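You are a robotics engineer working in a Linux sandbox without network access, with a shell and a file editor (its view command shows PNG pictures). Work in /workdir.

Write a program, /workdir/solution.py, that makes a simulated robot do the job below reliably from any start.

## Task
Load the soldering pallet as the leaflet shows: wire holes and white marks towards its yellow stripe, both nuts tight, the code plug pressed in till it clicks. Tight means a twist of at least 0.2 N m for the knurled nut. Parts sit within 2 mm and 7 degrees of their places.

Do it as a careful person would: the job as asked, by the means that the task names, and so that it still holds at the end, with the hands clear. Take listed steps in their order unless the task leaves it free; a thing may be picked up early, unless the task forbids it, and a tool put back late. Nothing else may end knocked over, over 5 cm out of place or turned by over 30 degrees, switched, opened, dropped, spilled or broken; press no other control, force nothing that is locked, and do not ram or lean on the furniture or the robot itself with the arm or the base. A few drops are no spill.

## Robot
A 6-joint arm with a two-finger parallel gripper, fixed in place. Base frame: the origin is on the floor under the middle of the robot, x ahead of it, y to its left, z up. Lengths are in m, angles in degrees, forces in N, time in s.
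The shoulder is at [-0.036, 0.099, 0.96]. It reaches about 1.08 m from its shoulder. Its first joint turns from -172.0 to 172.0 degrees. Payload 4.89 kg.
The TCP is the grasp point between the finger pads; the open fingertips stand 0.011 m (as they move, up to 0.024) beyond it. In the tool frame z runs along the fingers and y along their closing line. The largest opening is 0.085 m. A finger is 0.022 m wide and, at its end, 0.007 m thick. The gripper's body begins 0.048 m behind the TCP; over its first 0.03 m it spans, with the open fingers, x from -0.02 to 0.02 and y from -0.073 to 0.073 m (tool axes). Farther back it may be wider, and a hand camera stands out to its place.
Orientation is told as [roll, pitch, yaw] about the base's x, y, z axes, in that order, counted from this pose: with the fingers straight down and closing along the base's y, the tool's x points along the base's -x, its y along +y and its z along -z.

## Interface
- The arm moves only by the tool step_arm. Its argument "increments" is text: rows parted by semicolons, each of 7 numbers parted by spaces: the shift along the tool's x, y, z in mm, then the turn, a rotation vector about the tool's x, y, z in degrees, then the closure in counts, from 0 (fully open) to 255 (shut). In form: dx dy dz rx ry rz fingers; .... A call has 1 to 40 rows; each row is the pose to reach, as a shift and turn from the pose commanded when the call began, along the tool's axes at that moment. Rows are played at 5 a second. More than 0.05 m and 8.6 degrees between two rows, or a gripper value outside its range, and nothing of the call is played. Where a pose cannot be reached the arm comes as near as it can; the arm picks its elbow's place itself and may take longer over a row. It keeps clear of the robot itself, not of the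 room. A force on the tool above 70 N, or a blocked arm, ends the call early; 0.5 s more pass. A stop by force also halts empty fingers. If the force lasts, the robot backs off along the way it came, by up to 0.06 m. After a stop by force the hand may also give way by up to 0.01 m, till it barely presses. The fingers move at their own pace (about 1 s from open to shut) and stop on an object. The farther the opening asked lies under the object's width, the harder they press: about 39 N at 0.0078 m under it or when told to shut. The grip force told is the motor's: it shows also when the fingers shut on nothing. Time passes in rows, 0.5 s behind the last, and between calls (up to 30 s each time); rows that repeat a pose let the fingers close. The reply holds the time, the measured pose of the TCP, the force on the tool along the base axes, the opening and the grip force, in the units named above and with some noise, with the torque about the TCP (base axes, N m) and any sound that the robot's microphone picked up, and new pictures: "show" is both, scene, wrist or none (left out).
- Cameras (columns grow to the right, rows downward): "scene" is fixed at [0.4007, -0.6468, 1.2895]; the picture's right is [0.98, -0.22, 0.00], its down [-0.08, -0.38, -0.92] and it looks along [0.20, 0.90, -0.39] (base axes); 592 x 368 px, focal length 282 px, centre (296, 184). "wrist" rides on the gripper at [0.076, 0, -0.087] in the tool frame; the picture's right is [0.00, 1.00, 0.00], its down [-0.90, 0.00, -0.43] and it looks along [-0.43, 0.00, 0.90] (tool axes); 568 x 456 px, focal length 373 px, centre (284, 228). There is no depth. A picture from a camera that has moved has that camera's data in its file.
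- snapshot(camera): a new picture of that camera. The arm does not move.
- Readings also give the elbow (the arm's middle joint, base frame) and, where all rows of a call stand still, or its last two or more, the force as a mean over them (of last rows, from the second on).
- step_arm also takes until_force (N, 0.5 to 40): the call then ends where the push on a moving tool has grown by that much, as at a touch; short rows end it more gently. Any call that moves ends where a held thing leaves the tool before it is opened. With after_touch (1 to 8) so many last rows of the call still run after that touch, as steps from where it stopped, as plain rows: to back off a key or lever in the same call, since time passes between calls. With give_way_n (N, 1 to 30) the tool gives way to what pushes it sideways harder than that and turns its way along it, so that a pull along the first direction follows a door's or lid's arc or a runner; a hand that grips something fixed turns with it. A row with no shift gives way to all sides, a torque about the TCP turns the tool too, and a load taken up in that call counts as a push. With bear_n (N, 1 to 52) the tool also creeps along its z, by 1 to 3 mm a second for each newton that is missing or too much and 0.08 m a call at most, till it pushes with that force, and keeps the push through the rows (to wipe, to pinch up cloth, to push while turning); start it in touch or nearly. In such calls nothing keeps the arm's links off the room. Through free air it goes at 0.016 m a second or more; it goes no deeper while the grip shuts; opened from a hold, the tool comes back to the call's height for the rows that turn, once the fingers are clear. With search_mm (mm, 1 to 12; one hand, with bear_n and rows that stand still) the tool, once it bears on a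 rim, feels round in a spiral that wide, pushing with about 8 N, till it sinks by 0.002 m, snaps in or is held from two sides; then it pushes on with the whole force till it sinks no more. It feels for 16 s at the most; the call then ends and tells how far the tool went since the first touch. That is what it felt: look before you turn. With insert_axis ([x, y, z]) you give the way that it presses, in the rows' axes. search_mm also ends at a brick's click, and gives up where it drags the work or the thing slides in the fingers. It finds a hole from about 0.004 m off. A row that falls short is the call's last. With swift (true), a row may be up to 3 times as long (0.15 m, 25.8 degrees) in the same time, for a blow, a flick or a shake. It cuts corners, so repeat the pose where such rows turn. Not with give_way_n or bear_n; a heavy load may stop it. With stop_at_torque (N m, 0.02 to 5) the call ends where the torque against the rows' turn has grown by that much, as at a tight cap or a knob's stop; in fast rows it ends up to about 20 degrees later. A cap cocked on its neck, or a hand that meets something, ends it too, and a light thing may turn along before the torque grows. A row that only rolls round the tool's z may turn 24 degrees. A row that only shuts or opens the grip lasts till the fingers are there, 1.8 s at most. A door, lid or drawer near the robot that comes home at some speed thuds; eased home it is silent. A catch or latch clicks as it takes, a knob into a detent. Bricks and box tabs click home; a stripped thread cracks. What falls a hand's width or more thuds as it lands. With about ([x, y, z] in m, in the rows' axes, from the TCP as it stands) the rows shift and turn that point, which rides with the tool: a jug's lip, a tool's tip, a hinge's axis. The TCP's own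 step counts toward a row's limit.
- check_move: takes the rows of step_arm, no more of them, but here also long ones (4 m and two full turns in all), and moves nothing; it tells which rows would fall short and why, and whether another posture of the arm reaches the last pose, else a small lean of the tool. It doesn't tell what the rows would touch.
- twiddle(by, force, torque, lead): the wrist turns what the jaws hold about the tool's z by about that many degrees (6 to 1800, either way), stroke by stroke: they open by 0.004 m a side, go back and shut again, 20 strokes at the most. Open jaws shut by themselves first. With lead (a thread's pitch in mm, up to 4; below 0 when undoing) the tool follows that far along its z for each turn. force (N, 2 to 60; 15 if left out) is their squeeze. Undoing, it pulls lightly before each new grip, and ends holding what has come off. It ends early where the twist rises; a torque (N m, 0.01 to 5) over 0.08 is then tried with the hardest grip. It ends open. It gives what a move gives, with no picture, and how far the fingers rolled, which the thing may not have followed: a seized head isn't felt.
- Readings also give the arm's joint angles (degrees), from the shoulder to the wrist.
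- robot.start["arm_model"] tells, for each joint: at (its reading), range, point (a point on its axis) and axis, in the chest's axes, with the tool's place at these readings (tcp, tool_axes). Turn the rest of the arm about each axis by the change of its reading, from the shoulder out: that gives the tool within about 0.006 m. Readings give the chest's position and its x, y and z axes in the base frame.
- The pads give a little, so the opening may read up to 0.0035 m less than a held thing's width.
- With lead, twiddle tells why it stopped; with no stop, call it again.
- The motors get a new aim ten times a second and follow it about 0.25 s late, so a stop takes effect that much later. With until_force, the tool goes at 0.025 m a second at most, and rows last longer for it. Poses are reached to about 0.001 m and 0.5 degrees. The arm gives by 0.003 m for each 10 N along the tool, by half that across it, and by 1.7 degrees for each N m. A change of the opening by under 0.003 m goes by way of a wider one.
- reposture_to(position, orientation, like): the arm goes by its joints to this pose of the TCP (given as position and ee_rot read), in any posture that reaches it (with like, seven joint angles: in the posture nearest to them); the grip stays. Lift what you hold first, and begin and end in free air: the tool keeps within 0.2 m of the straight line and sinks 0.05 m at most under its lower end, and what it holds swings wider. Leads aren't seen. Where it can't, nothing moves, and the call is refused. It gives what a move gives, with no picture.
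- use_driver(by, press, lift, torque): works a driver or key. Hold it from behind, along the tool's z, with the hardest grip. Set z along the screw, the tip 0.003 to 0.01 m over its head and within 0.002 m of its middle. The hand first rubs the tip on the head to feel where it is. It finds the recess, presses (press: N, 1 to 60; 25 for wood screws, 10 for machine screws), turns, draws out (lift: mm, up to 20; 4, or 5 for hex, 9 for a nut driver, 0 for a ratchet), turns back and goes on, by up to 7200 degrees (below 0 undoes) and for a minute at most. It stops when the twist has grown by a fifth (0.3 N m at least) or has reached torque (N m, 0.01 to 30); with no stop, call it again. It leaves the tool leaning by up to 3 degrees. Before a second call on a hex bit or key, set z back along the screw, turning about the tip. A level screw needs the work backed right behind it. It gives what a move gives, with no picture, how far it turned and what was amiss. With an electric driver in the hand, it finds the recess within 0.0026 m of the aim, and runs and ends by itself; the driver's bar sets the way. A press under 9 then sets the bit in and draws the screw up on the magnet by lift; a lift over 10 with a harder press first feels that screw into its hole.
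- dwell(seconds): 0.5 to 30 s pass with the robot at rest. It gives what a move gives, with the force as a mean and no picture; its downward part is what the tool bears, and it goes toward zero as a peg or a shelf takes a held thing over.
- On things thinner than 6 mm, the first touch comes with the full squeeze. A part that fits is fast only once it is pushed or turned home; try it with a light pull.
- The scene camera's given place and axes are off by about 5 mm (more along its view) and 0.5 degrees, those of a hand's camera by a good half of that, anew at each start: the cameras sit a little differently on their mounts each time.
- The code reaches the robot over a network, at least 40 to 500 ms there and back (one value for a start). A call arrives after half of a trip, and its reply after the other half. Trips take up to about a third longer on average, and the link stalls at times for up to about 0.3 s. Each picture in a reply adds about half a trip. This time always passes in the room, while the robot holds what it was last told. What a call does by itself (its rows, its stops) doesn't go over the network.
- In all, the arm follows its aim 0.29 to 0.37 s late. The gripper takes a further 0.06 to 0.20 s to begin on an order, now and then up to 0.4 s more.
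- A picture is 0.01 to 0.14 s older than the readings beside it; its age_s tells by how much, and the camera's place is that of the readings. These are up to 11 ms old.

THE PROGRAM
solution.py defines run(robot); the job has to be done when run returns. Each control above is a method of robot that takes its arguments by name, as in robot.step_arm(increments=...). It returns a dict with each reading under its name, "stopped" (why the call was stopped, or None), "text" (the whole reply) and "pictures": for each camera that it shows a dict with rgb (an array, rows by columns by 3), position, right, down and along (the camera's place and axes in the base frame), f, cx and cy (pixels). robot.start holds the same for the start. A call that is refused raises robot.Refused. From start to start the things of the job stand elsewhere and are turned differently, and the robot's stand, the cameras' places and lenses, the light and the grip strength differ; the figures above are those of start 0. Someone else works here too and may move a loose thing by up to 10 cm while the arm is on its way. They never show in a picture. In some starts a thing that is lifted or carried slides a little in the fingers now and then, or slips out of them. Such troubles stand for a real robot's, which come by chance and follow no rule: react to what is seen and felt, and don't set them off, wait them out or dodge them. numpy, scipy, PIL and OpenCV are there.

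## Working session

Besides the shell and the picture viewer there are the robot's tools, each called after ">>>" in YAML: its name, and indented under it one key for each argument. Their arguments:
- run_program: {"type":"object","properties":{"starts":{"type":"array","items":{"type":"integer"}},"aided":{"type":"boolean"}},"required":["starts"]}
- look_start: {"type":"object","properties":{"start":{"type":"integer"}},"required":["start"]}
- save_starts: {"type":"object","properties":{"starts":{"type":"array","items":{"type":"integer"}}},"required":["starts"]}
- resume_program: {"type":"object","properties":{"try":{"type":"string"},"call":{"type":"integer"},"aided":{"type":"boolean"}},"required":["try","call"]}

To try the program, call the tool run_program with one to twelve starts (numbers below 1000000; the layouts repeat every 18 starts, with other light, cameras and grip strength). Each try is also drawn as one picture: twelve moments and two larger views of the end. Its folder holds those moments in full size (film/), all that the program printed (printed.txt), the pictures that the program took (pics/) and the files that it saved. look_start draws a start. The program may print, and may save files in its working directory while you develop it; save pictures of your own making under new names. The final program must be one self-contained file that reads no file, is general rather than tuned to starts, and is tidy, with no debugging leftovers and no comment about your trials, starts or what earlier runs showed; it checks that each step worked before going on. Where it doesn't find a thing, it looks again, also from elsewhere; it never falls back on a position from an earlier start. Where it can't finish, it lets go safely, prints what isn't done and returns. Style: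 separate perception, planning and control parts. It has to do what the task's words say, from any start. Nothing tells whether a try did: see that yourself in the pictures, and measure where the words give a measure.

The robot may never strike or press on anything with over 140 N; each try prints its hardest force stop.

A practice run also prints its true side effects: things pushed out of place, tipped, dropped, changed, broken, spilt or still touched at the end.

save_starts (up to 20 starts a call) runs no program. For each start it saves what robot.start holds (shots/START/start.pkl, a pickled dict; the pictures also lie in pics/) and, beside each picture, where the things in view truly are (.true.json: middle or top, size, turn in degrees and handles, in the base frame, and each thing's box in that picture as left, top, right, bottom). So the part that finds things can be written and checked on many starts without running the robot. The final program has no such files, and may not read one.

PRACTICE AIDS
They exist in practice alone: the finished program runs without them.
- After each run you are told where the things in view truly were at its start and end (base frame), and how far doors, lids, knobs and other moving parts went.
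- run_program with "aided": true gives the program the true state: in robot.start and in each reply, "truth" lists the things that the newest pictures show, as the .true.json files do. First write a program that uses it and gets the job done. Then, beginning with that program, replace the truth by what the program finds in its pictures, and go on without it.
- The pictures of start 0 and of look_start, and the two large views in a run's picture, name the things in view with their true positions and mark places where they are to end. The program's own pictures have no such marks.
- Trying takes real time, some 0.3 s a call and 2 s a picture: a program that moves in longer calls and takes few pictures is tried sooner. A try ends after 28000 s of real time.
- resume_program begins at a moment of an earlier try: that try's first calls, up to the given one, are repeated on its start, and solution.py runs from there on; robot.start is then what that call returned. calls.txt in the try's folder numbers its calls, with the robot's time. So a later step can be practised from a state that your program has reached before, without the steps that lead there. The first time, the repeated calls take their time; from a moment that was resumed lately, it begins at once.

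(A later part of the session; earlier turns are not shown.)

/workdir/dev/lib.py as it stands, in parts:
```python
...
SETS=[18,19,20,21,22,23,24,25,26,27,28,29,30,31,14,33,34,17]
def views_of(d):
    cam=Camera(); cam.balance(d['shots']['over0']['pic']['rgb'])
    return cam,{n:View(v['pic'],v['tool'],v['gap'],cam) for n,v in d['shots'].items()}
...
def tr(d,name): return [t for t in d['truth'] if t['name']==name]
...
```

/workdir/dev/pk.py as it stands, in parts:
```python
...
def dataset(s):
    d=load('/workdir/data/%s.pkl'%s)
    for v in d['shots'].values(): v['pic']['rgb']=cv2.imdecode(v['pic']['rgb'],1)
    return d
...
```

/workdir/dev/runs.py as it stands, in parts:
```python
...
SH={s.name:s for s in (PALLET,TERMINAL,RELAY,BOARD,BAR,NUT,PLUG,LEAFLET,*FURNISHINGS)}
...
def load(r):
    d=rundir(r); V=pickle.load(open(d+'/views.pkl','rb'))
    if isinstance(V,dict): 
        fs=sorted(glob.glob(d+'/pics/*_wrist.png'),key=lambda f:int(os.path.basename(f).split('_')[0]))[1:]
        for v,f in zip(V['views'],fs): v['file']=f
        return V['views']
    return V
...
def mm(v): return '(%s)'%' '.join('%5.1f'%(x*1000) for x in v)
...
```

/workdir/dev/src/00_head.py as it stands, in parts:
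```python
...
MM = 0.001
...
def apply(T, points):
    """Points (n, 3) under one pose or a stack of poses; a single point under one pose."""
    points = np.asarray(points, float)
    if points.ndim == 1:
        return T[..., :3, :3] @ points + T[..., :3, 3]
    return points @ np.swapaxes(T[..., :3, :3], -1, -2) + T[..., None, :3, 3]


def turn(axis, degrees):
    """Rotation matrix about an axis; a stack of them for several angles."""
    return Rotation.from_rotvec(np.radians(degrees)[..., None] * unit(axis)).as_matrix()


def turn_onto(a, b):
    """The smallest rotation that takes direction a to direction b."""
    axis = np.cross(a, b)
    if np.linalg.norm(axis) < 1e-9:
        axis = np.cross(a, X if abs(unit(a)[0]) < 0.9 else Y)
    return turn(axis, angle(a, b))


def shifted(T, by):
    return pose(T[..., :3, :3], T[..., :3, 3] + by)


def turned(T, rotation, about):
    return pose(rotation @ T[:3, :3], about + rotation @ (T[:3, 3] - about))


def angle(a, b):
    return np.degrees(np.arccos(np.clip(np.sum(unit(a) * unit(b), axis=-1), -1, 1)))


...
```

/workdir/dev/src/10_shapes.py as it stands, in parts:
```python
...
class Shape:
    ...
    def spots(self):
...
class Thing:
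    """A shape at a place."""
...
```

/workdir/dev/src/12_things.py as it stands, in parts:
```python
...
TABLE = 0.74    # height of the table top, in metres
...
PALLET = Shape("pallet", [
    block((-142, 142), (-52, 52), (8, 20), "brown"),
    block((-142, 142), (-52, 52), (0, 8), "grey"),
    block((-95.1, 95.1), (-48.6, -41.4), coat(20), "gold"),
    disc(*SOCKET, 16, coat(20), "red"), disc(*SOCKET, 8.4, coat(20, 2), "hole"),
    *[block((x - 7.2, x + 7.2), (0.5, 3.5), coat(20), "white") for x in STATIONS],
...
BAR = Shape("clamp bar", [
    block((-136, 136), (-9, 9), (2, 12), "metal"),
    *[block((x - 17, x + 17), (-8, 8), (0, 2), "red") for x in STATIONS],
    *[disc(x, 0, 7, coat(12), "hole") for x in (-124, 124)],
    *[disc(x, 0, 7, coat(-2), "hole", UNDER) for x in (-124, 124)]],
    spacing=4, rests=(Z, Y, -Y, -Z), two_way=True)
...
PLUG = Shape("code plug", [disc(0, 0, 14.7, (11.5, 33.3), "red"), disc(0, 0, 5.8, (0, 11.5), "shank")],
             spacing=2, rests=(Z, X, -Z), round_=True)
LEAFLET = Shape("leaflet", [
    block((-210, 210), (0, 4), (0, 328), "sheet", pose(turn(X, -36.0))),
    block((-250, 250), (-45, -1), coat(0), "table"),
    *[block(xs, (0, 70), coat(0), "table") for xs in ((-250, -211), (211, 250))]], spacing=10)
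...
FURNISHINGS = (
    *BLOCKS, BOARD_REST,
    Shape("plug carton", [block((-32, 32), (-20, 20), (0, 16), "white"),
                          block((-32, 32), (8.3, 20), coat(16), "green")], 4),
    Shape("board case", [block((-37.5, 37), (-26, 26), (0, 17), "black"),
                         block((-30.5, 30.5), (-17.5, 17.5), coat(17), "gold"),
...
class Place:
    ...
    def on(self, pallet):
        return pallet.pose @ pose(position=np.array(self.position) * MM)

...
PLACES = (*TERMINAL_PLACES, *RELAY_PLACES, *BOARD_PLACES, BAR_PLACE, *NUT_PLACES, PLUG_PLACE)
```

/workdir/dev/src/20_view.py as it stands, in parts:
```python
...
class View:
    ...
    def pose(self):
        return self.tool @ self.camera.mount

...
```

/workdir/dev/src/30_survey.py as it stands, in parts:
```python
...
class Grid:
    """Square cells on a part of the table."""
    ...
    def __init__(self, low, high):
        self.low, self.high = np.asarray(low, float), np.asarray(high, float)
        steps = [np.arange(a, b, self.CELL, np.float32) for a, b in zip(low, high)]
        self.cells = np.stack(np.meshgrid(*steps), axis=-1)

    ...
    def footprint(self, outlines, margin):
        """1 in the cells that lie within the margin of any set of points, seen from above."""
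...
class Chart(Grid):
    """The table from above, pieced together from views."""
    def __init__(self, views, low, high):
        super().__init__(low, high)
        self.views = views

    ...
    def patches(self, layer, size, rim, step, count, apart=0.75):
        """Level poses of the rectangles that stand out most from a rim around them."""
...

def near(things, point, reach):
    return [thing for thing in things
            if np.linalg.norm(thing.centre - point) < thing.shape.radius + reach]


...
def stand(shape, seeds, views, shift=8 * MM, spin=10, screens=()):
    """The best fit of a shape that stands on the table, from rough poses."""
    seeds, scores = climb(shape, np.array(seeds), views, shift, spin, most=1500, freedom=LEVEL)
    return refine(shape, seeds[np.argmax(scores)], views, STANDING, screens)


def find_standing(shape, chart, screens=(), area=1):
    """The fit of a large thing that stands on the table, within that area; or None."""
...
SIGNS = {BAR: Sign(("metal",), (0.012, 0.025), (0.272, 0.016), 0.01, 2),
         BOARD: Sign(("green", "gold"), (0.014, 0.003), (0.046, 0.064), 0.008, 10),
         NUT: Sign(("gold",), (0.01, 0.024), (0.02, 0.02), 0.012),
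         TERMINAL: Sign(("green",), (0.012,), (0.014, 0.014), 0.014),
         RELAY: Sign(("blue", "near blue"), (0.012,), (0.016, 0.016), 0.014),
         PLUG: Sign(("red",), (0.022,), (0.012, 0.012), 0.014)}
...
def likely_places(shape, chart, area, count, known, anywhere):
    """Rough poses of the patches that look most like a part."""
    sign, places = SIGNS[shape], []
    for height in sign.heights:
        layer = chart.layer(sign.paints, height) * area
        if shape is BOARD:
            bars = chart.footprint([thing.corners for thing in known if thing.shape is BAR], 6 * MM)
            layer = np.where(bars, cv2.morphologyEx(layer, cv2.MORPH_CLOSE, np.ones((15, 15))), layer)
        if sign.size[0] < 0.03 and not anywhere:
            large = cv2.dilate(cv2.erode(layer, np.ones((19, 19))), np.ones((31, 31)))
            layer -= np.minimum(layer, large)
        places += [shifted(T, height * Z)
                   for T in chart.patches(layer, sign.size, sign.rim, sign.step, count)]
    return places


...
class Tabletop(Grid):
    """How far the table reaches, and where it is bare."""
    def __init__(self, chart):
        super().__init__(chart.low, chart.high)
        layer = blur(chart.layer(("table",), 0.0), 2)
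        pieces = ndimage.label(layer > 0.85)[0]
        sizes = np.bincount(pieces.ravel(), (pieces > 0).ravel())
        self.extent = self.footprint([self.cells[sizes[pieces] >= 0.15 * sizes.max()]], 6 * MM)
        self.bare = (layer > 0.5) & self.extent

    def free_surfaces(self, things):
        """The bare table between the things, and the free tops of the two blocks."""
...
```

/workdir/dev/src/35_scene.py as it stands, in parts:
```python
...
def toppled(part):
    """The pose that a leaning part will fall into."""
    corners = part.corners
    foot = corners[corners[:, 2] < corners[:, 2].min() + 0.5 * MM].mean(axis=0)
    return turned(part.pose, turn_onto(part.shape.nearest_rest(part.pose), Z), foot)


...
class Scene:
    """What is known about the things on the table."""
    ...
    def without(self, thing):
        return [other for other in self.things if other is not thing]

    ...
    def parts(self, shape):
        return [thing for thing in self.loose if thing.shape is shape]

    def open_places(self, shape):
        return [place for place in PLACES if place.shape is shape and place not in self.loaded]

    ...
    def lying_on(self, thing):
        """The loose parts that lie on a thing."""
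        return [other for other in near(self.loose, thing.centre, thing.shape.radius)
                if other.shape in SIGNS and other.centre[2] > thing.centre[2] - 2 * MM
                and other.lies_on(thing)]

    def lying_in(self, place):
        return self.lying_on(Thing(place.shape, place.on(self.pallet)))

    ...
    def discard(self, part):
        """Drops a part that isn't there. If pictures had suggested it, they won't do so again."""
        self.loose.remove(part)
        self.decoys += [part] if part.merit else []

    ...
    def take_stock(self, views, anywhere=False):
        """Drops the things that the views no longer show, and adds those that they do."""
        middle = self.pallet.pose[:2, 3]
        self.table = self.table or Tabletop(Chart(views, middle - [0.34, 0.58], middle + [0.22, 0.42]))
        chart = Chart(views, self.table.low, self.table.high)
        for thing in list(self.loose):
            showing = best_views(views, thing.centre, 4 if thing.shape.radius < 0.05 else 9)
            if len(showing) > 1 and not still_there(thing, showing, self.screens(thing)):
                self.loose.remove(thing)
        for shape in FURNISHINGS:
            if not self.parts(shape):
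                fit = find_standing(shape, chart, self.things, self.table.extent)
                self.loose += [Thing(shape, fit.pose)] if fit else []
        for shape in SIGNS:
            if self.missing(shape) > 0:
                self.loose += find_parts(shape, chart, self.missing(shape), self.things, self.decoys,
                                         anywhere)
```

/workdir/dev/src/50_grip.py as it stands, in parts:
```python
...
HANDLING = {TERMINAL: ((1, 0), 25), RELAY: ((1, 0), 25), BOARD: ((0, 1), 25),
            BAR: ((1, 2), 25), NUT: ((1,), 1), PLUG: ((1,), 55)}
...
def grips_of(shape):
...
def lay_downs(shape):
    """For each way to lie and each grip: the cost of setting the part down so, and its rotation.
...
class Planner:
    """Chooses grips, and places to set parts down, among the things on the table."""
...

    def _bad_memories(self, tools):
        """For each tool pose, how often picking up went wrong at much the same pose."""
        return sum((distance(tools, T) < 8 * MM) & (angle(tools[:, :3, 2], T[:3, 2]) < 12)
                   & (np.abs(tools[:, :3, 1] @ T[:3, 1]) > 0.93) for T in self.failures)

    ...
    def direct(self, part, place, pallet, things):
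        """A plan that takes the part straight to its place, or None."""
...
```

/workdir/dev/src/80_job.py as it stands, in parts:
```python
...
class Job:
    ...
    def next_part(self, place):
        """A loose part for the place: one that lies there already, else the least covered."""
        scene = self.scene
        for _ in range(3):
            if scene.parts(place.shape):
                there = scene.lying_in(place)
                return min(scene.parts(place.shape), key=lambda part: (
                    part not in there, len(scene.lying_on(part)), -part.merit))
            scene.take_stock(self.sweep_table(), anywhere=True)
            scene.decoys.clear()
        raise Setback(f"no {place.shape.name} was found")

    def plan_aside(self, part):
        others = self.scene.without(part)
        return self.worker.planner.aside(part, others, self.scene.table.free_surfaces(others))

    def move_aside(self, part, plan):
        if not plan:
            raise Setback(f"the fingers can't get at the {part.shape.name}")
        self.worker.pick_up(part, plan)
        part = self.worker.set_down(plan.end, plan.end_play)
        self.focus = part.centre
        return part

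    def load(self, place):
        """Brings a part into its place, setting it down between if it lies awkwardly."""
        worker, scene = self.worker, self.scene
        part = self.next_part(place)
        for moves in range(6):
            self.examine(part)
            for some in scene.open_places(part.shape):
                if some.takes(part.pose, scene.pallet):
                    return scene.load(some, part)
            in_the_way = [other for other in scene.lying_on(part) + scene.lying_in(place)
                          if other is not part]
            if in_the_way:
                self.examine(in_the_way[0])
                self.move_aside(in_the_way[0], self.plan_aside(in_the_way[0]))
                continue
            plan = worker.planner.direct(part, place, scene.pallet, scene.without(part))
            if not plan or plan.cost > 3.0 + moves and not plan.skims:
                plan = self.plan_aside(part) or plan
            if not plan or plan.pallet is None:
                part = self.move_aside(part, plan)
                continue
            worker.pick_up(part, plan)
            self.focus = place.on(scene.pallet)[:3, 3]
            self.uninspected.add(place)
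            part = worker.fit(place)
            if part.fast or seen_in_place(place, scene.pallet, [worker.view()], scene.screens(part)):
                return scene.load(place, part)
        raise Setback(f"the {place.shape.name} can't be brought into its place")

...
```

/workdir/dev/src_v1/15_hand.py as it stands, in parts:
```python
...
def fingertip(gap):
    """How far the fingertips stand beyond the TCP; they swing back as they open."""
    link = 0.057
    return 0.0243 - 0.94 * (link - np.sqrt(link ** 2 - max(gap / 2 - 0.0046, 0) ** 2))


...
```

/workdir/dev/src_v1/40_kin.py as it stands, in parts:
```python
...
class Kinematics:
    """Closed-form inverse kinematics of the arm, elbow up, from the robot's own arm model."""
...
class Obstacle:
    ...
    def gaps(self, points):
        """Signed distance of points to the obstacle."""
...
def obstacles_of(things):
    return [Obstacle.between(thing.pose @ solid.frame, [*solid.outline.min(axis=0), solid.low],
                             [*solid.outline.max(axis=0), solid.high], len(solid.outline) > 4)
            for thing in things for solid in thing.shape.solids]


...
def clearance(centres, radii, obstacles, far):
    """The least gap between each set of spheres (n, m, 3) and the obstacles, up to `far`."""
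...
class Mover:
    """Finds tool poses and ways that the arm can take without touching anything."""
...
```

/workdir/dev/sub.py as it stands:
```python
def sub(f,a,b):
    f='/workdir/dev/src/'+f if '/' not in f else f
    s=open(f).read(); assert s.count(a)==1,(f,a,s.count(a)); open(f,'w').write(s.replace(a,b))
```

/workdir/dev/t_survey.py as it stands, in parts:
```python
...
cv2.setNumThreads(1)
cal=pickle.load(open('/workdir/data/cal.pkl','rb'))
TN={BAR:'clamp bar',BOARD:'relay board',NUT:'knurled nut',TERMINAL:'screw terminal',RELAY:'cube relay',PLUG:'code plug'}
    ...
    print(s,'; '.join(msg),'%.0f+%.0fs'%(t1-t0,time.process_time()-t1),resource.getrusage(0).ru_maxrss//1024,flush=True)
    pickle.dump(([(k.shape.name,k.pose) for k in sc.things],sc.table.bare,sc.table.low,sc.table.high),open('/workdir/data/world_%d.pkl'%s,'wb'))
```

View /workdir/view/a.png

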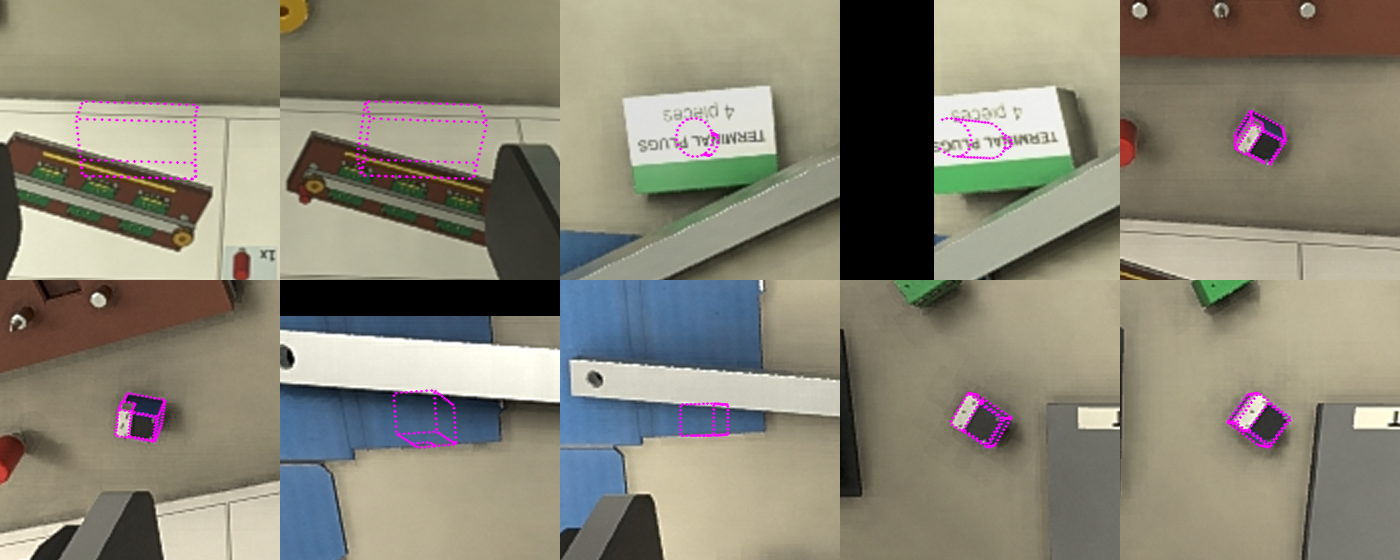

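```bash
cd /workdir/dev; export OMP_NUM_THREADS=1 OPENBLAS_NUM_THREADS=1; cat > tmp.py <<'E'
from sub import sub
sub('30_survey.py','''            large = cv2.dilate(cv2.erode(layer, np.ones((19, 19))), np.ones((31, 31)))
            layer -= np.minimum(layer, large)
''','''            large = piece_areas(layer > 0.45) * chart.CELL ** 2 > 1400 * MM ** 2
            layer *= ~ndimage.binary_dilation(large, iterations=3)
''')
sub('30_survey.py','''def near(things, point, reach):''','''def piece_areas(mask):
    """For each cell of a mask, the number of cells in the connected piece that it belongs to."""
    pieces = ndimage.label(mask)[0]
    return np.bincount(pieces.ravel(), mask.ravel())[pieces]


def near(things, point, reach):''')
sub('30_survey.py','''        pieces = ndimage.label(layer > 0.85)[0]
        sizes = np.bincount(pieces.ravel(), (pieces > 0).ravel())
        self.extent = self.footprint([self.cells[sizes[pieces] >= 0.15 * sizes.max()]], 6 * MM)
''','''        areas = piece_areas(layer > 0.85)
        self.extent = self.footprint([self.cells[areas >= 0.15 * areas.max()]], 6 * MM)
''')
sub('35_scene.py','''        for shape in FURNISHINGS:
            if not self.parts(shape):
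                fit = find_standing(shape, chart, self.things, self.table.extent)
''','''        sheets = [apply(leaflet.pose, LEAFLET.bulk.corners) for leaflet in self.leaflets]
        area = self.table.extent & (1 - chart.footprint(sheets, 4 * MM))
        for shape in FURNISHINGS:
            if not self.parts(shape):
                fit = find_standing(shape, chart, self.things, area)
''')
sub('50_grip.py','''    def _bad_memories(self, tools):''','''    def failures_at(self, part):
        return sum(np.linalg.norm(T[:3, 3] - part.centre) < 0.035 for T in self.failures)

    def _bad_memories(self, tools):''')
sub('80_job.py','''        scene = self.scene
        for _ in range(3):
            if scene.parts(place.shape):''','''        scene = self.scene
        for part in scene.parts(place.shape):
            if self.worker.planner.failures_at(part) >= 3:
                scene.discard(part)
        for _ in range(3):
            if scene.parts(place.shape):''')
E
python3 tmp.py; (python3 t_survey.py 18 19 20 21 22 23 24 25 26 > /tmp/a.txt &  python3 t_survey.py 27 28 29 30 31 14 33 34 17 > /tmp/b.txt; wait); cat /tmp/a.txt /tmp/b.txt
```

```text
18 pallet 4 -1 q1.52; bar 1.6; board 1.7 1.7 1.3; nut 1.9 1.8; termi 1.8 1.8 1.7; relay 1.5 1.5 1.5; plug 1.4; x>-246 y<310 2+25s 206
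19 pallet -1 2 q1.42; bar 1.4; board 1.5 1.5 1.5; nut 1.4 1.2; termi 1.8 1.6 1.6; relay 1.4 1.4 1.3; plug 1.5; x>-246 y<310 1+21s 229
20 pallet 3 0 q1.75; bar 1.7; board 1.7 1.7 1.3; nut 1.8 1.7; termi 1.9 1.9 1.8; relay 1.9 1.6 1.5; plug 1.6; x>-248 y<310 1+16s 236
21 pallet 4 2 q1.58; bar 1.7; board 1.7 1.7 1.7; nut 1.8 1.6; termi 1.8 1.8 1.6; relay 1.9(e4 t-2) 1.4 1.4; plug 1.5; x>-246 y<312 1+16s 237
22 pallet 1 -4 q1.57; bar 1.7; board 1.7 1.6 1.6; nut 1.9 1.8; termi 1.9(e7 t3) 1.8 1.6; relay 1.5 1.5 1.4; plug 1.5; x>-248 y<386 1+22s 243
23 pallet 2 1 q1.60; bar 1.9; board 1.7 1.7 1.6; nut 1.7 1.1(e1 t11); termi 1.8 1.8 1.7; relay 1.5 1.5 1.4; plug 1.3; x>-246 y<310 1+23s 243
24 pallet 3 -1 q1.66; NO plug carton; bar 1.7; board 1.7 1.7 1.6; nut 1.8 1.8; termi 1.8 1.8 1.8; relay 1.6 1.4 1.3; plug 1.4; x>-246 y<312 1+23s 243
25 pallet 1 -0 q1.47; bar 1.6; board 1.7 1.7 1.6; nut 1.8 1.7; termi 1.9 1.8(e5 t1) 1.6; relay 1.5 1.4 1.4; plug 1.4; x>-248 y<314 1+24s 243
26 pallet 2 1 q1.56; bar 1.7; board 1.7 1.7 1.6; nut 1.8 1.6; termi 1.9 1.7 1.6; relay 1.5 1.5 1.4; plug 1.5; x>-248 y<314 1+22s 243
27 pallet 2 1 q1.69; bar 1.9; board 1.7 1.6 1.5; nut 1.8 1.7; termi 1.8 1.8 1.8; relay 1.6 1.5 1.5; plug 1.6; x>-248 y<388 2+22s 207
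28 pallet 1 5 q1.66; bar 1.9; board 1.7 1.7 1.3; nut 1.9 1.4; termi 1.9 1.9 1.9; relay 1.5 1.4 1.1(e8 t2); plug 1.6; x>-246 y<384 1+20s 229
29 pallet -0 3 q1.56; bar 1.7; board 1.7 1.7 1.7; nut 1.6 1.5(e2 t10); termi 1.8 1.6 1.6; relay 1.5 1.4 1.4; plug 1.4; x>-246 y<312 1+18s 237
30 pallet -1 1 q1.69; bar 2.0; board 1.6 1.6 1.5; nut 1.7 1.7; termi 1.9 1.9 1.8; relay 1.6 1.5 1.5; plug 1.4; x>-248 y<310 1+16s 237
31 pallet -1 2 q1.44; bar 1.6; board 1.6 1.6 1.5; nut 1.8 1.6; termi 1.9 1.8 1.7; relay 1.4 1.3 1.1(e2 t10); plug 1.2; x>-248 y<312 1+23s 237
14 pallet -3 -2 q1.56; bar 1.9; board 1.7 1.7 1.7; nut 1.7 1.6; termi 1.9 1.9 1.6(e5 t1); relay 1.5 1.4 1.4; plug 1.0; x>-248 y<360 1+20s 239
33 pallet 2 -1 q1.52; bar 1.7; board 1.8 1.7 1.7; nut 1.7 MISSING; termi 1.8 1.8 1.6; relay 1.7 1.3 1.3; plug 1.5; x>-246 y<312 2+26s 240
34 pallet 4 -0 q1.53; bar 2.0; board 1.7 1.6 1.4; nut 1.6(e1 t9) 1.6; termi 1.8 1.6 1.6; relay 1.3 1.3 1.3; plug 1.4; x>-248 y<310 1+22s 241
17 pallet -1 -2 q1.53; bar 1.0(e6 t3); board 1.7 1.7 1.7; nut 1.7 1.6; termi 1.8 1.7 1.7; relay 1.9 1.8 1.5; plug 1.5; x>-246 y<314 1+22s 241
```

```bash
cd /workdir/dev; export OMP_NUM_THREADS=1 OPENBLAS_NUM_THREADS=1; cat > tmp.py <<'E'
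from runs import *
cal=pickle.load(open('/workdir/data/cal.pkl','rb'))
s=24
d=dataset(s); cam,V=views_of(d); cam.mount=cal[s][0]; P=cal[s][1][:3,3]
th=[Thing(SH[n],T) for n,T in pickle.load(open('/workdir/data/world_%d.pkl'%s,'rb'))[0]]
vs=[V[n] for n in V if n.startswith('surv')]
t=tr(d,'plug carton')[0]; sh=SH['plug carton']
for dy in (0,180):
    f=stand(sh,[pose(turn(Z,t['yaw']+dy),[*t['centre'][:2],TABLE])],vs); print(f.edges,f.area,mm(f.pose[:3,3]-P))
chart=Chart(vs,P[:2]-[.34,.58],P[:2]+[.22,.42]); tb=Tabletop(chart)
area=tb.extent&(1-chart.footprint([apply(l.pose,LEAFLET.bulk.corners) for l in th if l.shape is LEAFLET],.004))
layer=chart.layer(('white','green'),.016)
print([mm(T[:3,3]-P) for T in chart.patches(layer*area,(.064,.04),.01,6,8,apart=.15)])
cv2.imwrite('/workdir/view/a.png',cv2.resize((np.hstack([layer,layer*area])*255).astype(np.uint8),None,fx=1.5,fy=1.5))
E
python3 tmp.py
```

```text
0.8859806625658824 0.882559668572938 (-182.9 -359.9   0.0)
0.493310734358483 0.346719898440614 (-194.6 -361.0   0.0)
['(-156.2  79.8   0.0)', '(-163.8  -1.4   0.0)', '(-163.6 -79.8   0.0)', '( 61.0 -195.0   0.0)', '(-161.0 -195.0   0.0)', '(-153.0 -83.0   0.0)', '(-15.7 197.1   0.0)', '( 73.0 -207.0   0.0)']
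```

View /workdir/view/a.png

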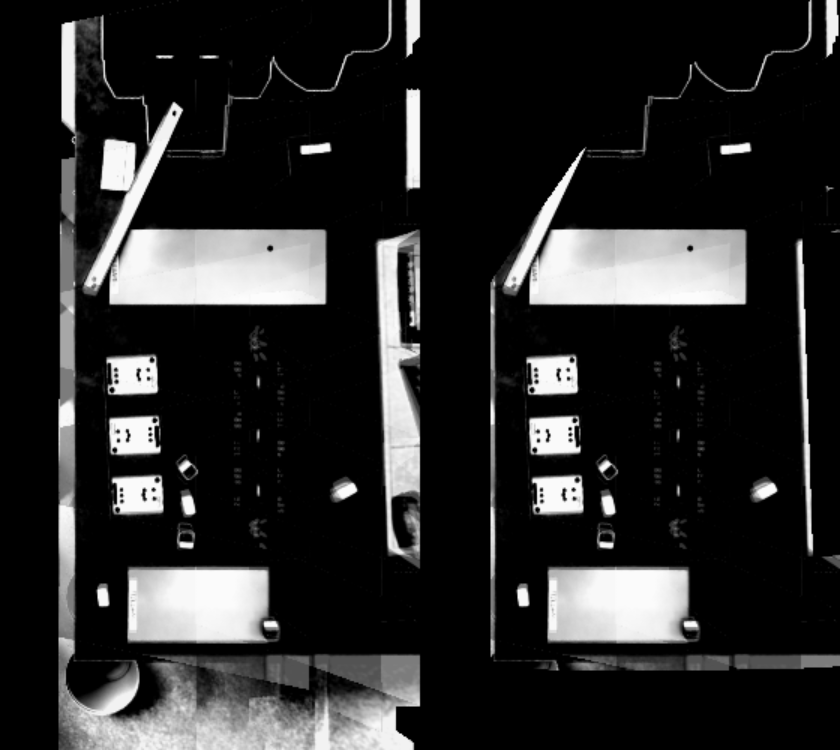

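```bash
cd /workdir/dev; export OMP_NUM_THREADS=1 OPENBLAS_NUM_THREADS=1; cat > tmp.py <<'E'
from sub import sub
sub('30_survey.py','''        self.extent = self.footprint([self.cells[areas >= 0.15 * areas.max()]], 6 * MM)
''','''        cells = self.cells[areas >= 0.15 * areas.max()]
        corners = np.array(list(product(*zip(cells.min(axis=0), cells.max(axis=0)))))
        self.extent = self.footprint([corners], 6 * MM)
''')
E
python3 tmp.py; (python3 t_survey.py 24 22 18 20  > /tmp/a.txt &  python3 t_survey.py 27 28 14 33 > /tmp/b.txt; wait); cat /tmp/a.txt /tmp/b.txt
cat > t_plan.py <<'E'
from runs import *
import resource
cal=pickle.load(open('/workdir/data/cal.pkl','rb'))
def desc(p,sh):
    t=p.start@p.grip; e=p.end@p.grip; tip=apply(p.grip,fingertip(p.width)*Z)*1000
    j=KIN.solve(e)[0][5]
    return '%s c%.1f w%.0f%s tip(%.0f,%.0f,%.1f) tilt%.0f>%.0f play%.0f/%.0f j%.0f'%('D' if p.pallet is not None else 'A%.0f@%.0f'%(angle(p.end[:3,2],Z),(apply(p.end,sh.corners)[:,2].min()-TABLE)*1000),p.cost,p.width*1000,' SKIM'*bool(p.skims),*tip,angle(t[:3,2],-Z),angle(e[:3,2],-Z),p.play*1000,p.end_play*1000,j)
def rested(sh,T):
    T2=toppled(Thing(sh,T))
    if sh is BAR and angle(T[:3,2],Z)<75: T2=turned(T,turn_onto(T[:3,2],Z),apply(T,sh.middle))
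    T2[2,3]+=apply(T,sh.corners)[:,2].min()-apply(T2,sh.corners)[:,2].min(); return T2
def world(s):
    global KIN
    d=dataset(s); W=pickle.load(open('/workdir/data/world_%d.pkl'%s,'rb')); sc=Scene()
    for n,T in W[0]:
        t=Thing(SH[n],T)
        if t.shape is PALLET: sc.pallet=t
        elif t.shape is LEAFLET: sc.leaflets.append(t)
        else: sc.loose.append(t)
    tb=Tabletop.__new__(Tabletop); Grid.__init__(tb,W[2],W[3]); tb.bare=W[1]; sc.table=tb
    KIN=Kinematics(d['start']); return sc,Planner(Mover(KIN),[])
def solve(sc,pl,part,place,always=False):
    sh=part.shape; t0=time.time(); msg=[]; tilt=angle(part.pose[:3,2],Z); p=None
    aside=lambda o: pl.aside(o,sc.without(o),sc.table.free_surfaces(sc.without(o)))
    for k in range(6):
        way=[o for o in sc.lying_on(part)+sc.lying_in(place) if o is not part]
        if way:
            o=way[0]; p=aside(o); msg.append('[%s %s]'%(o.shape.name,p and desc(p,o.shape)))
            if not p: break
            o.pose=rested(o.shape,p.end); continue
        p=pl.direct(part,place,sc.pallet,sc.without(part))
        if p is None or p.cost>3+k and not p.skims:
            if p: msg.append('(%.1f)'%p.cost)
            p=aside(part) or p
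        if p is None: msg.append('NONE'); break
        msg.append(desc(p,sh))
        if p.pallet is not None: part.pose=place.on(sc.pallet); sc.load(place,part); break
        part.pose=rested(sh,p.end)
    if always or len(msg)>1 or not p or p.cost>2 or time.time()-t0>5: print(' ',sh.name.split()[-1],'t%.0f'%tilt,' | '.join(msg),'%.1fs'%(time.time()-t0),flush=True)
if __name__=='__main__':
  for sh in HANDLING:
    t0=time.time(); g=grips_of(sh); t1=time.time(); o=lay_downs(sh); print(sh.name,len(g.costs),[int(np.isfinite(c).sum()) for _,c,_ in o],'%.1f %.1f'%(t1-t0,time.time()-t1),resource.getrusage(0).ru_maxrss//1024)
  for s in [int(a) for a in sys.argv[1:]] or SETS:
    sc,pl=world(s); print('---',s,s%18,resource.getrusage(0).ru_maxrss//1024)
    for place in PLACES:
        if sc.parts(place.shape): solve(sc,pl,sc.parts(place.shape)[0],place,len(sys.argv)==2)
E
python3 t_plan.py 17
```

```text
24 pallet 3 -1 q1.66; bar 1.7; board 1.7 1.7 1.6; nut 1.8 1.8; termi 1.8 1.8 1.8; relay 1.6 1.4 1.3; plug 1.4; x>-246 y<312 2+24s 207
22 pallet 1 -4 q1.57; bar 1.7; board 1.7 1.6 1.6; nut 1.9 1.8; termi 1.9(e7 t3) 1.8 1.6; relay 1.5 1.5 1.4; plug 1.5; x>-248 y<386 1+25s 230
18 pallet 4 -1 q1.52; bar 1.6; board 1.7 1.7 1.3; nut 1.9 1.8; termi 1.8 1.8 1.7; relay 1.5 1.5 1.5; plug 1.4; x>-246 y<310 1+26s 235
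20 pallet 3 0 q1.75; bar 1.7; board 1.7 1.7 1.3; nut 1.8 1.7; termi 1.9 1.9 1.8; relay 1.9 1.6 1.5; plug 1.6; x>-248 y<310 1+19s 235
27 pallet 2 1 q1.69; bar 1.9; board 1.7 1.6 1.5; nut 1.8 1.7; termi 1.8 1.8 1.8; relay 1.6 1.5 1.5; plug 1.6; x>-248 y<388 2+23s 207
28 pallet 1 5 q1.66; bar 1.9; board 1.7 1.7 1.3; nut 1.9 1.4; termi 1.9 1.9 1.9; relay 1.5 1.4 1.1(e8 t2); plug 1.6; x>-246 y<384 1+20s 230
14 pallet -3 -2 q1.56; bar 1.9; board 1.7 1.7 1.7; nut 1.7 1.6; termi 1.9 1.9 1.6(e5 t1); relay 1.5 1.4 1.4; plug 1.0; x>-248 y<360 1+21s 234
33 pallet 2 -1 q1.52; bar 1.7; board 1.8 1.7 1.7; nut 1.7 MISSING; termi 1.8 1.8 1.6; relay 1.7 1.3 1.3; plug 1.5; x>-246 y<312 1+26s 237
screw terminal 18848 [6852, 4589, 4589, 7581, 7581, 3456] 1.2 2.5 147
relay 19068 [7082, 5581, 5581, 4760, 4782, 6860] 1.1 3.5 155
board 13132 [8910, 8950] 0.6 0.5 155
clamp bar 17632 [1542, 1090, 1090, 1736] 0.9 1.2 159
knurled nut 1928 [1161, 508, 924] 0.1 0.1 159
code plug 3400 [0, 1604, 1383] 0.1 0.2 159
--- 17 17 159
  terminal t1 D c1.3 w12 tip(0,0,8.3) tilt1>0 play7/4 j-61 1.1s
  terminal t1 D c1.3 w12 tip(0,0,8.3) tilt1>0 play7/4 j-66 1.3s
  terminal t2 D c1.3 w12 tip(0,0,8.3) tilt2>0 play7/4 j109 1.1s
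  relay t91 A90@15 c8.8 w19 tip(0,-0,17.2) tilt21>22 play7/7 j120 | A10@0 c2.8 w19 tip(-1,-0,9.1) tilt30>50 play7/7 j32 | D c1.1 w19 tip(0,-0,9.4) tilt0>0 play7/2 j-62 5.0s
  relay t90 A20@0 c3.8 w19 tip(1,-0,8.7) tilt15>55 play7/7 j-32 | D c1.2 w19 tip(0,-0,9.4) tilt0>0 play7/2 j-67 3.4s
  relay t1 D c2.4 w19 tip(-1,-0,10.8) tilt16>15 play7/4 j114 1.0s
  board t1 D c1.0 w46 tip(0,0,-4.3) tilt1>0 play7/4 j28 0.7s
  board t0 (3.9) | A15@15 c3.2 w64 tip(-5,0,0.3) tilt30>15 play7/7 j-57 | D c4.1 w46 SKIM tip(0,0,0.4) tilt0>0 play7/4 j23 15.7s
  board t1 D c1.0 w46 tip(0,0,-4.3) tilt1>0 play7/4 j18 0.5s
  bar t66 (3.4) | A0@0 c2.6 w18 tip(0,0,2.2) tilt66>0 play4/7 j-1 | D c1.6 w18 tip(0,0,6.2) tilt0>0 play7/4 j-66 3.0s
  nut t35 D c1.0 w26 tip(-0,0,7.0) tilt35>0 play7/4 j-149 0.5s
  nut t8 D c0.4 w26 tip(-0,0,5.0) tilt8>0 play7/4 j-135 0.5s
  plug t1 D c0.3 w15 tip(-0,0,17.1) tilt1>0 play7/4 j44 1.9s
```

```bash
cd /workdir/dev; export OMP_NUM_THREADS=1 OPENBLAS_NUM_THREADS=1; cat > tmp.py <<'E'
from sub import sub
sub('80_job.py','''            plan = worker.planner.direct(part, place, scene.pallet, scene.without(part))
            if not plan or plan.cost > 3.0 + moves and not plan.skims:
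                plan = self.plan_aside(part) or plan
            if not plan or plan.pallet is None:
                part = self.move_aside(part, plan)
                continue
''','''            plan = worker.planner.direct(part, place, scene.pallet, scene.without(part))
            detour = self.plan_aside(part) if not plan or plan.cost > 3 else None
            if not plan or detour and detour.cost + 1 + moves < plan.cost:
                part = self.move_aside(part, detour)
                continue
''')
sub('./t_plan.py','''        if p is None or p.cost>3+k and not p.skims:
            if p: msg.append('(%.1f)'%p.cost)
            p=aside(part) or p
''','''        q=aside(part) if not p or p.cost>3 else None
        if not p or q and q.cost+1+k<p.cost:
            if p: msg.append('(%.1f)'%p.cost)
            p=q
''')
E
python3 tmp.py; cat > t_drop.py <<'E'
from t_plan import *
import t_plan
seed=int(sys.argv[1]); rng=np.random.default_rng(seed)
def drop(sc,sh,up,xy,yaw):
    T=pose(turn(Z,yaw)@turn_onto(up,Z),[*xy,0])@pose(position=-sh.middle); T[2,3]+=TABLE-apply(T,sh.corners)[:,2].min()
    pts=sh.spots.points
    for h in (0,.008,.015,.020):
        U=shifted(T,h*Z); P=apply(U,pts); obs=obstacles_of(sc.things)
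        if clearance(P[None],0.,obs,.01)[0]>-.0003:
            if h==0 or min(o.gaps(np.r_[xy,TABLE+h-.001][None])[0] for o in obs)<0: return U
            return None
for n in range(int(sys.argv[2])):
    s=SETS[rng.integers(18)]; sc,pl=world(s); k=rng.integers(13); place=PLACES[k]
    if not all(len(sc.parts(sh))==len(sc.open_places(sh)) for sh in SIGNS): continue
    for p in PLACES[:k]:
        t=sc.parts(p.shape)[0]; t.pose=p.on(sc.pallet); sc.load(p,t)
    part=sc.parts(place.shape)[0]; sc.loose.remove(part); sh=part.shape
    while True:
        up=sh.rests[rng.integers(len(sh.rests))]
        if sh is PLUG and up[2]==1: continue
        on=rng.random()<.5
        off=rng.uniform([-.05,-.14],[.05,.14]) if on else rng.uniform([-.22,-.35],[.1,.28])
        U=drop(sc,sh,up,sc.pallet.pose[:2,3]+off,rng.uniform(0,360))
        if U is not None: break
    part.pose=U; sc.loose.append(part); print(s,k,mm(part.centre-sc.pallet.pose[:3,3]),'up',up.astype(int),end='')
    solve(sc,pl,part,place,True)
E
(timeout 500 python3 t_drop.py 1 40 > /tmp/a.txt 2>&1 & timeout 500 python3 t_drop.py 2 40 > /tmp/b.txt 2>&1; wait); cat /tmp/a.txt /tmp/b.txt | sed -E 's/ tip\([^)]*\)//g; s/ play[0-9/]* j-?[0-9]*//g; s/  +/ /g'
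```

```text
26 6 (-23.8 227.9 8.8) up [0 0 1] board t0 NONE 2.7s
30 6 ( -8.7 -195.3 15.8) up [ 0 0 -1] board t180 A175@15 c19.4 w46 SKIM tilt0>5 | A175@15 c19.4 w46 SKIM tilt0>5 | A175@15 c19.4 w46 SKIM tilt0>5 | A175@15 c19.4 w46 SKIM tilt0>5 | A175@15 c19.4 w46 SKIM tilt0>5 | A175@15 c19.4 w46 SKIM tilt0>5 11.7s
23 0 ( 13.3 -33.5 26.0) up [0 1 0] terminal t90 A0@0 c3.9 w23 tilt52>38 | D c1.3 w12 tilt0>0 4.2s
25 6 ( 33.2 128.3 20.8) up [0 0 1] board t0 D c4.1 w46 SKIM tilt0>0 7.2s
17 4 (-59.9 -301.4 11.0) up [ 0 0 -1] relay t180 A110@0 c9.2 w19 tilt45>25 | A15@0 c2.5 w19 tilt30>45 | D c1.1 w19 tilt0>0 4.2s
28 2 ( 31.2 -164.1 26.3) up [1 0 0] terminal t90 A15@15 c2.3 w12 tilt30>45 | D c1.3 w12 tilt0>0 1.8s
20 10 ( 46.5 -27.5 33.0) up [1 0 0] nut t90 A25@0 c1.6 w26 tilt54>13 | D c0.2 w26 tilt0>0 1.9s
29 11 (-95.2 264.1 14.3) up [0 0 1] nut t0 D c0.2 w26 tilt0>0 0.6s
14 9 ( 22.7 -123.3 29.0) up [ 0 -1 0] bar t90 A50@15 c5.9 w12 tilt0>40 | D c1.6 w18 tilt0>0 3.4s
29 4 (-214.6 -39.0 7.8) up [-1 0 0] relay t90 A15@0 c2.5 w19 tilt30>45 | D c1.1 w19 tilt0>0 1.3s
24 10 (-78.3 -218.2 21.4) up [0 0 1] nut t0 D c0.2 w26 tilt0>0 0.7s
24 0 (-136.1 184.9 14.0) up [ 0 -1 0] terminal t90 A10@8 c3.6 w23 tilt45>35 | D c1.3 w12 tilt0>0 2.1s
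23 3 (-103.9 129.3 9.6) up [ 0 -1 0] relay t90 A10@8 c2.6 w16 tilt37>43 | D c1.2 w19 tilt0>0 2.9s
20 5 (-128.0 143.1 7.8) up [1 0 0] relay t90 A15@8 c2.5 w19 tilt30>45 | D c1.1 w19 tilt0>0 2.3s
31 7 (-47.2 137.6 20.8) up [0 0 1] board t0 D c3.2 w46 tilt22>22 8.1s
28 0 ( 1.0 -99.7 31.3) up [1 0 0] terminal t90 A15@0 c2.4 w12 tilt37>38 | D c1.3 w12 tilt0>0 2.1s
17 3 ( 45.7 127.2 31.0) up [0 0 1] relay t0 D c1.1 w19 tilt0>0 0.8s
24 8 (-209.7 158.7 0.8) up [ 0 0 -1] board t180 A175@8 c19.1 w46 SKIM tilt0>5 | A175@8 c19.4 w46 SKIM tilt0>5 | A175@8 c19.4 w46 SKIM tilt0>5 | A175@8 c19.4 w46 SKIM tilt0>5 | A175@8 c19.4 w46 SKIM tilt0>5 | A175@8 c19.4 w46 SKIM tilt0>5 6.8s
29 5 (-13.4 246.6 15.8) up [-1 0 0] relay t90 A10@8 c2.8 w19 tilt30>50 | D c1.1 w19 tilt0>0 1.9s
19 12 ( 33.7 -124.4 27.3) up [1 0 0] plug t90 D c4.0 w15 tilt52>37 12.7s
17 7 (-219.1 -119.5 0.8) up [ 0 0 -1] board t180 A175@15 c19.3 w46 SKIM tilt0>5 | A175@15 c19.4 w46 SKIM tilt0>5 | A175@15 c19.4 w46 SKIM tilt0>5 | A175@15 c19.4 w46 SKIM tilt0>5 | A175@15 c19.4 w46 SKIM tilt0>5 | A175@15 c19.4 w46 SKIM tilt0>5 11.1s
20 0 (-43.2 -117.6 26.0) up [0 1 0] terminal t90 A15@0 c3.9 w23 tilt22>52 | D c1.3 w12 tilt0>0 1.9s
14 7 (-203.5 171.4 0.8) up [0 0 1] board t0 D c3.8 w46 SKIM tilt0>0 7.7s
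18 2 (-168.6 -71.6 26.0) up [ 0 0 -1] terminal t180 A90@0 c9.1 w12 tilt45>45 | A20@0 c2.3 w12 tilt23>48 | D c1.3 w12 tilt0>0 1.7s
20 8 (-90.1 -161.1 0.8) up [0 0 1] board t0 D c4.2 w46 SKIM tilt0>0 6.1s
25 6 ( 44.7 129.3 20.8) up [0 0 1] board t0 D c1.8 w64 tilt0>0 3.9s
22 12 (-165.5 36.7 7.3) up [1 0 0] plug t90 D c3.8 w15 tilt52>38 14.9s
27 1 ( 12.5 196.9 14.0) up [ 0 -1 0] terminal t90 A10@8 c3.8 w23 tilt30>50 | D c1.3 w12 tilt0>0 1.7s
21 4 ( 58.4 -225.7 26.0) up [0 0 1] relay t0 D c1.9 w16 tilt0>0 3.2s
29 0 ( 5.6 20.6 31.3) up [-1 0 0] terminal t90 A20@0 c2.6 w12 tilt37>33 | D c1.3 w12 tilt0>0 1.8s
25 9 ( 41.6 -96.0 29.0) up [ 0 -1 0] bar t90 A50@15 c6.7 w12 tilt0>40 | D c1.6 w18 tilt0>0 2.4s
24 4 ( 88.6 130.5 7.8) up [-1 0 0] relay t90 A15@0 c2.6 w19 tilt30>45 | D c1.2 w19 tilt0>0 2.2s
22 7 (-17.8 268.0 8.8) up [0 0 1] board t0 D c4.1 w46 SKIM tilt0>0 5.5s
14 2 ( 48.7 -30.7 31.0) up [ 0 0 -1] terminal t180 A100@15 c9.3 w12 tilt37>42 | (6.1) | A15@15 c2.3 w12 tilt38>38 | D c1.3 w12 tilt0>0 3.6s
21 2 ( 18.9 -78.9 31.0) up [ 0 0 -1] terminal t180 A90@0 c9.4 w12 tilt45>45 | A15@0 c2.0 w12 tilt37>38 | D c1.3 w12 tilt0>0 2.2s
14 3 (-46.5 75.7 27.8) up [-1 0 0] relay t90 A25@8 c4.2 w19 tilt23>42 | D c1.1 w19 tilt0>0 4.4s
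19 3 ( 10.0 64.0 27.8) up [-1 0 0] relay t90 A90@15 c12.8 w19 tilt38>38 | A10@15 c2.8 w19 tilt30>50 | D c1.1 w19 tilt0>0 8.6s
14 11 (-94.7 -232.0 28.0) up [1 0 0] nut t90 A20@15 c1.5 w26 tilt23>48 | D c0.2 w26 tilt0>0 2.6s
28 6 (-118.2 232.3 8.8) up [ 0 0 -1] board t180 A175@8 c19.4 w46 SKIM tilt0>5 | A175@8 c19.4 w46 SKIM tilt0>5 | A175@8 c19.4 w46 SKIM tilt0>5 | A175@8 c19.4 w46 SKIM tilt0>5 | A175@8 c19.4 w46 SKIM tilt0>5 | A175@8 c19.4 w46 SKIM tilt0>5 8.0s
34 7 (-58.7 240.5 8.8) up [ 0 0 -1] board t180 A175@8 c19.4 w46 SKIM tilt0>5 | A175@8 c19.4 w46 SKIM tilt0>5 | A175@8 c19.4 w46 SKIM tilt0>5 | A175@8 c19.4 w46 SKIM tilt0>5 | A175@8 c19.4 w46 SKIM tilt0>5 | A175@8 c19.4 w46 SKIM tilt0>5 6.8s
26 0 (-57.9 257.8 14.0) up [0 1 0] terminal t90 A90@0 c9.4 w23 tilt23>22 | A10@0 c3.3 w23 tilt45>35 | D c1.3 w12 tilt0>0 4.0s
19 8 (-128.7 223.1 8.8) up [0 0 1] board t0 D c4.1 w46 SKIM tilt0>0 6.5s
23 0 ( 26.6 -309.7 6.0) up [ 0 -1 0] terminal t90 A0@0 c4.6 w23 tilt52>38 | D c1.3 w12 tilt0>0 1.9s
21 1 ( 69.1 196.2 11.4) up [-1 0 0] terminal t90 A15@0 c2.0 w12 tilt37>38 | D c1.3 w12 tilt0>0 1.4s
22 0 ( -5.3 85.3 31.0) up [ 0 0 -1] terminal t180 A90@8 c9.5 w12 tilt45>45 | A20@8 c2.3 w12 tilt23>48 | D c1.3 w12 tilt0>0 2.4s
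31 7 ( -5.3 -220.8 15.8) up [0 0 1] board t0 D c4.4 w64 SKIM tilt0>0 6.7s
21 6 ( 46.8 124.3 20.8) up [ 0 0 -1] board t180 A170@0 c19.1 w46 tilt15>5 | A175@0 c19.1 w46 SKIM tilt0>5 | A175@0 c19.1 w46 SKIM tilt0>5 | A175@0 c19.1 w46 SKIM tilt0>5 | A175@0 c19.1 w46 SKIM tilt0>5 | A175@0 c19.1 w46 SKIM tilt0>5 4.4s
14 5 ( 19.7 -115.7 29.6) up [0 1 0] relay t90 A0@15 c3.0 w16 tilt52>38 | D c1.1 w19 tilt0>0 2.8s
27 8 (-142.8 -253.5 15.8) up [0 0 1] board t0 D c4.1 w46 SKIM tilt0>0 7.1s
30 4 ( 7.4 115.2 29.6) up [0 1 0] relay t90 A0@8 c4.7 w16 tilt52>38 | D c1.1 w19 tilt0>0 1.8s
31 3 ( 1.8 49.7 27.8) up [1 0 0] relay t90 A10@8 c2.8 w19 tilt30>50 | D c1.1 w19 tilt0>0 2.3s
28 11 (-184.2 -226.7 21.3) up [0 0 1] nut t0 D c0.2 w26 tilt0>0 0.5s
31 10 (-215.5 147.2 6.3) up [ 0 0 -1] nut t180 A95@8 c11.4 w26 tilt45>40 | A20@8 c1.5 w26 tilt23>48 | D c0.2 w26 tilt0>0 2.8s
27 11 (-144.0 -302.1 6.4) up [ 0 0 -1] nut t180 A95@0 c11.9 w26 tilt45>40 | A20@0 c1.4 w26 tilt45>25 | D c0.2 w26 tilt0>0 2.4s
22 8 ( 39.3 127.8 20.8) up [ 0 0 -1] board t180 A170@8 c18.0 w64 tilt15>5 | A175@8 c19.4 w46 SKIM tilt0>5 | A175@8 c19.4 w46 SKIM tilt0>5 | A175@8 c19.4 w46 SKIM tilt0>5 | A175@8 c19.4 w46 SKIM tilt0>5 | A175@8 c19.4 w46 SKIM tilt0>5 10.0s
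22 1 ( 96.5 257.0 6.0) up [0 1 0] terminal t90 A10@8 c3.3 w23 tilt45>35 | D c1.3 w12 tilt0>0 2.3s
25 4 (-80.5 -204.2 22.8) up [1 0 0] relay t90 A10@15 c2.8 w19 tilt30>50 | D c1.1 w19 tilt0>0 4.2s
21 2 (-34.9 -127.5 31.4) up [1 0 0] terminal t90 A20@0 c2.6 w12 tilt22>47 | D c1.3 w12 tilt0>0 3.0s
24 2 ( 2.6 -21.2 31.4) up [-1 0 0] terminal t90 A10@0 c2.5 w12 tilt37>43 | D c1.3 w12 tilt0>0 2.5s
22 4 ( 44.0 33.0 29.5) up [ 0 -1 0] relay t90 A15@0 c3.8 w16 tilt52>23 | D c1.1 w19 tilt0>0 3.2s
29 12 (-203.9 -21.1 7.3) up [1 0 0] plug t90 D c4.0 w15 tilt52>38 17.1s
24 4 ( -5.7 58.6 29.6) up [ 0 -1 0] relay t90 A15@0 c5.1 w16 tilt37>38 | D c1.1 w19 tilt0>0 2.5s
19 1 (-33.5 -106.0 31.3) up [-1 0 0] terminal t90 A15@15 c2.6 w12 tilt30>45 | D c1.3 w12 tilt0>0 3.6s
26 6 ( -8.1 183.7 8.8) up [0 0 1] board t0 NONE 2.0s
26 2 (-185.6 198.2 6.0) up [ 0 -1 0] terminal t90 A5@0 c6.4 w23 tilt30>55 | D c1.3 w12 tilt0>0 1.9s
14 10 ( 19.4 205.0 14.4) up [ 0 0 -1] nut t180 A90@8 c11.0 w26 tilt52>38 | A20@8 c1.5 w26 tilt23>48 | D c0.2 w26 tilt0>0 4.8s
34 3 ( 50.3 -24.5 31.0) up [0 0 1] relay t0 D c1.1 w19 tilt0>0 1.4s
21 12 (-216.4 -227.0 16.7) up [ 0 0 -1] plug t180 A100@15 c9.4 w15 tilt45>35 | D c3.9 w15 tilt60>30 14.8s
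22 11 ( 56.5 -195.6 21.3) up [0 0 1] nut t0 D c0.2 w26 tilt0>0 0.7s
17 5 ( 50.0 -54.0 29.5) up [ 0 -1 0] relay t90 A15@15 c2.9 w16 tilt22>52 | D c1.1 w19 tilt0>0 2.2s
27 10 (-186.7 -11.8 13.0) up [1 0 0] nut t90 A20@8 c1.4 w26 tilt45>25 | D c0.2 w26 tilt0>0 3.7s
23 7 ( 29.8 139.3 20.8) up [0 0 1] board t0 D c4.8 w64 SKIM tilt0>0 9.9s
17 5 ( 1.8 31.5 29.5) up [ 0 -1 0] relay t90 A25@0 c3.7 w16 tilt15>50 | D c1.2 w19 tilt0>0 3.1s
```

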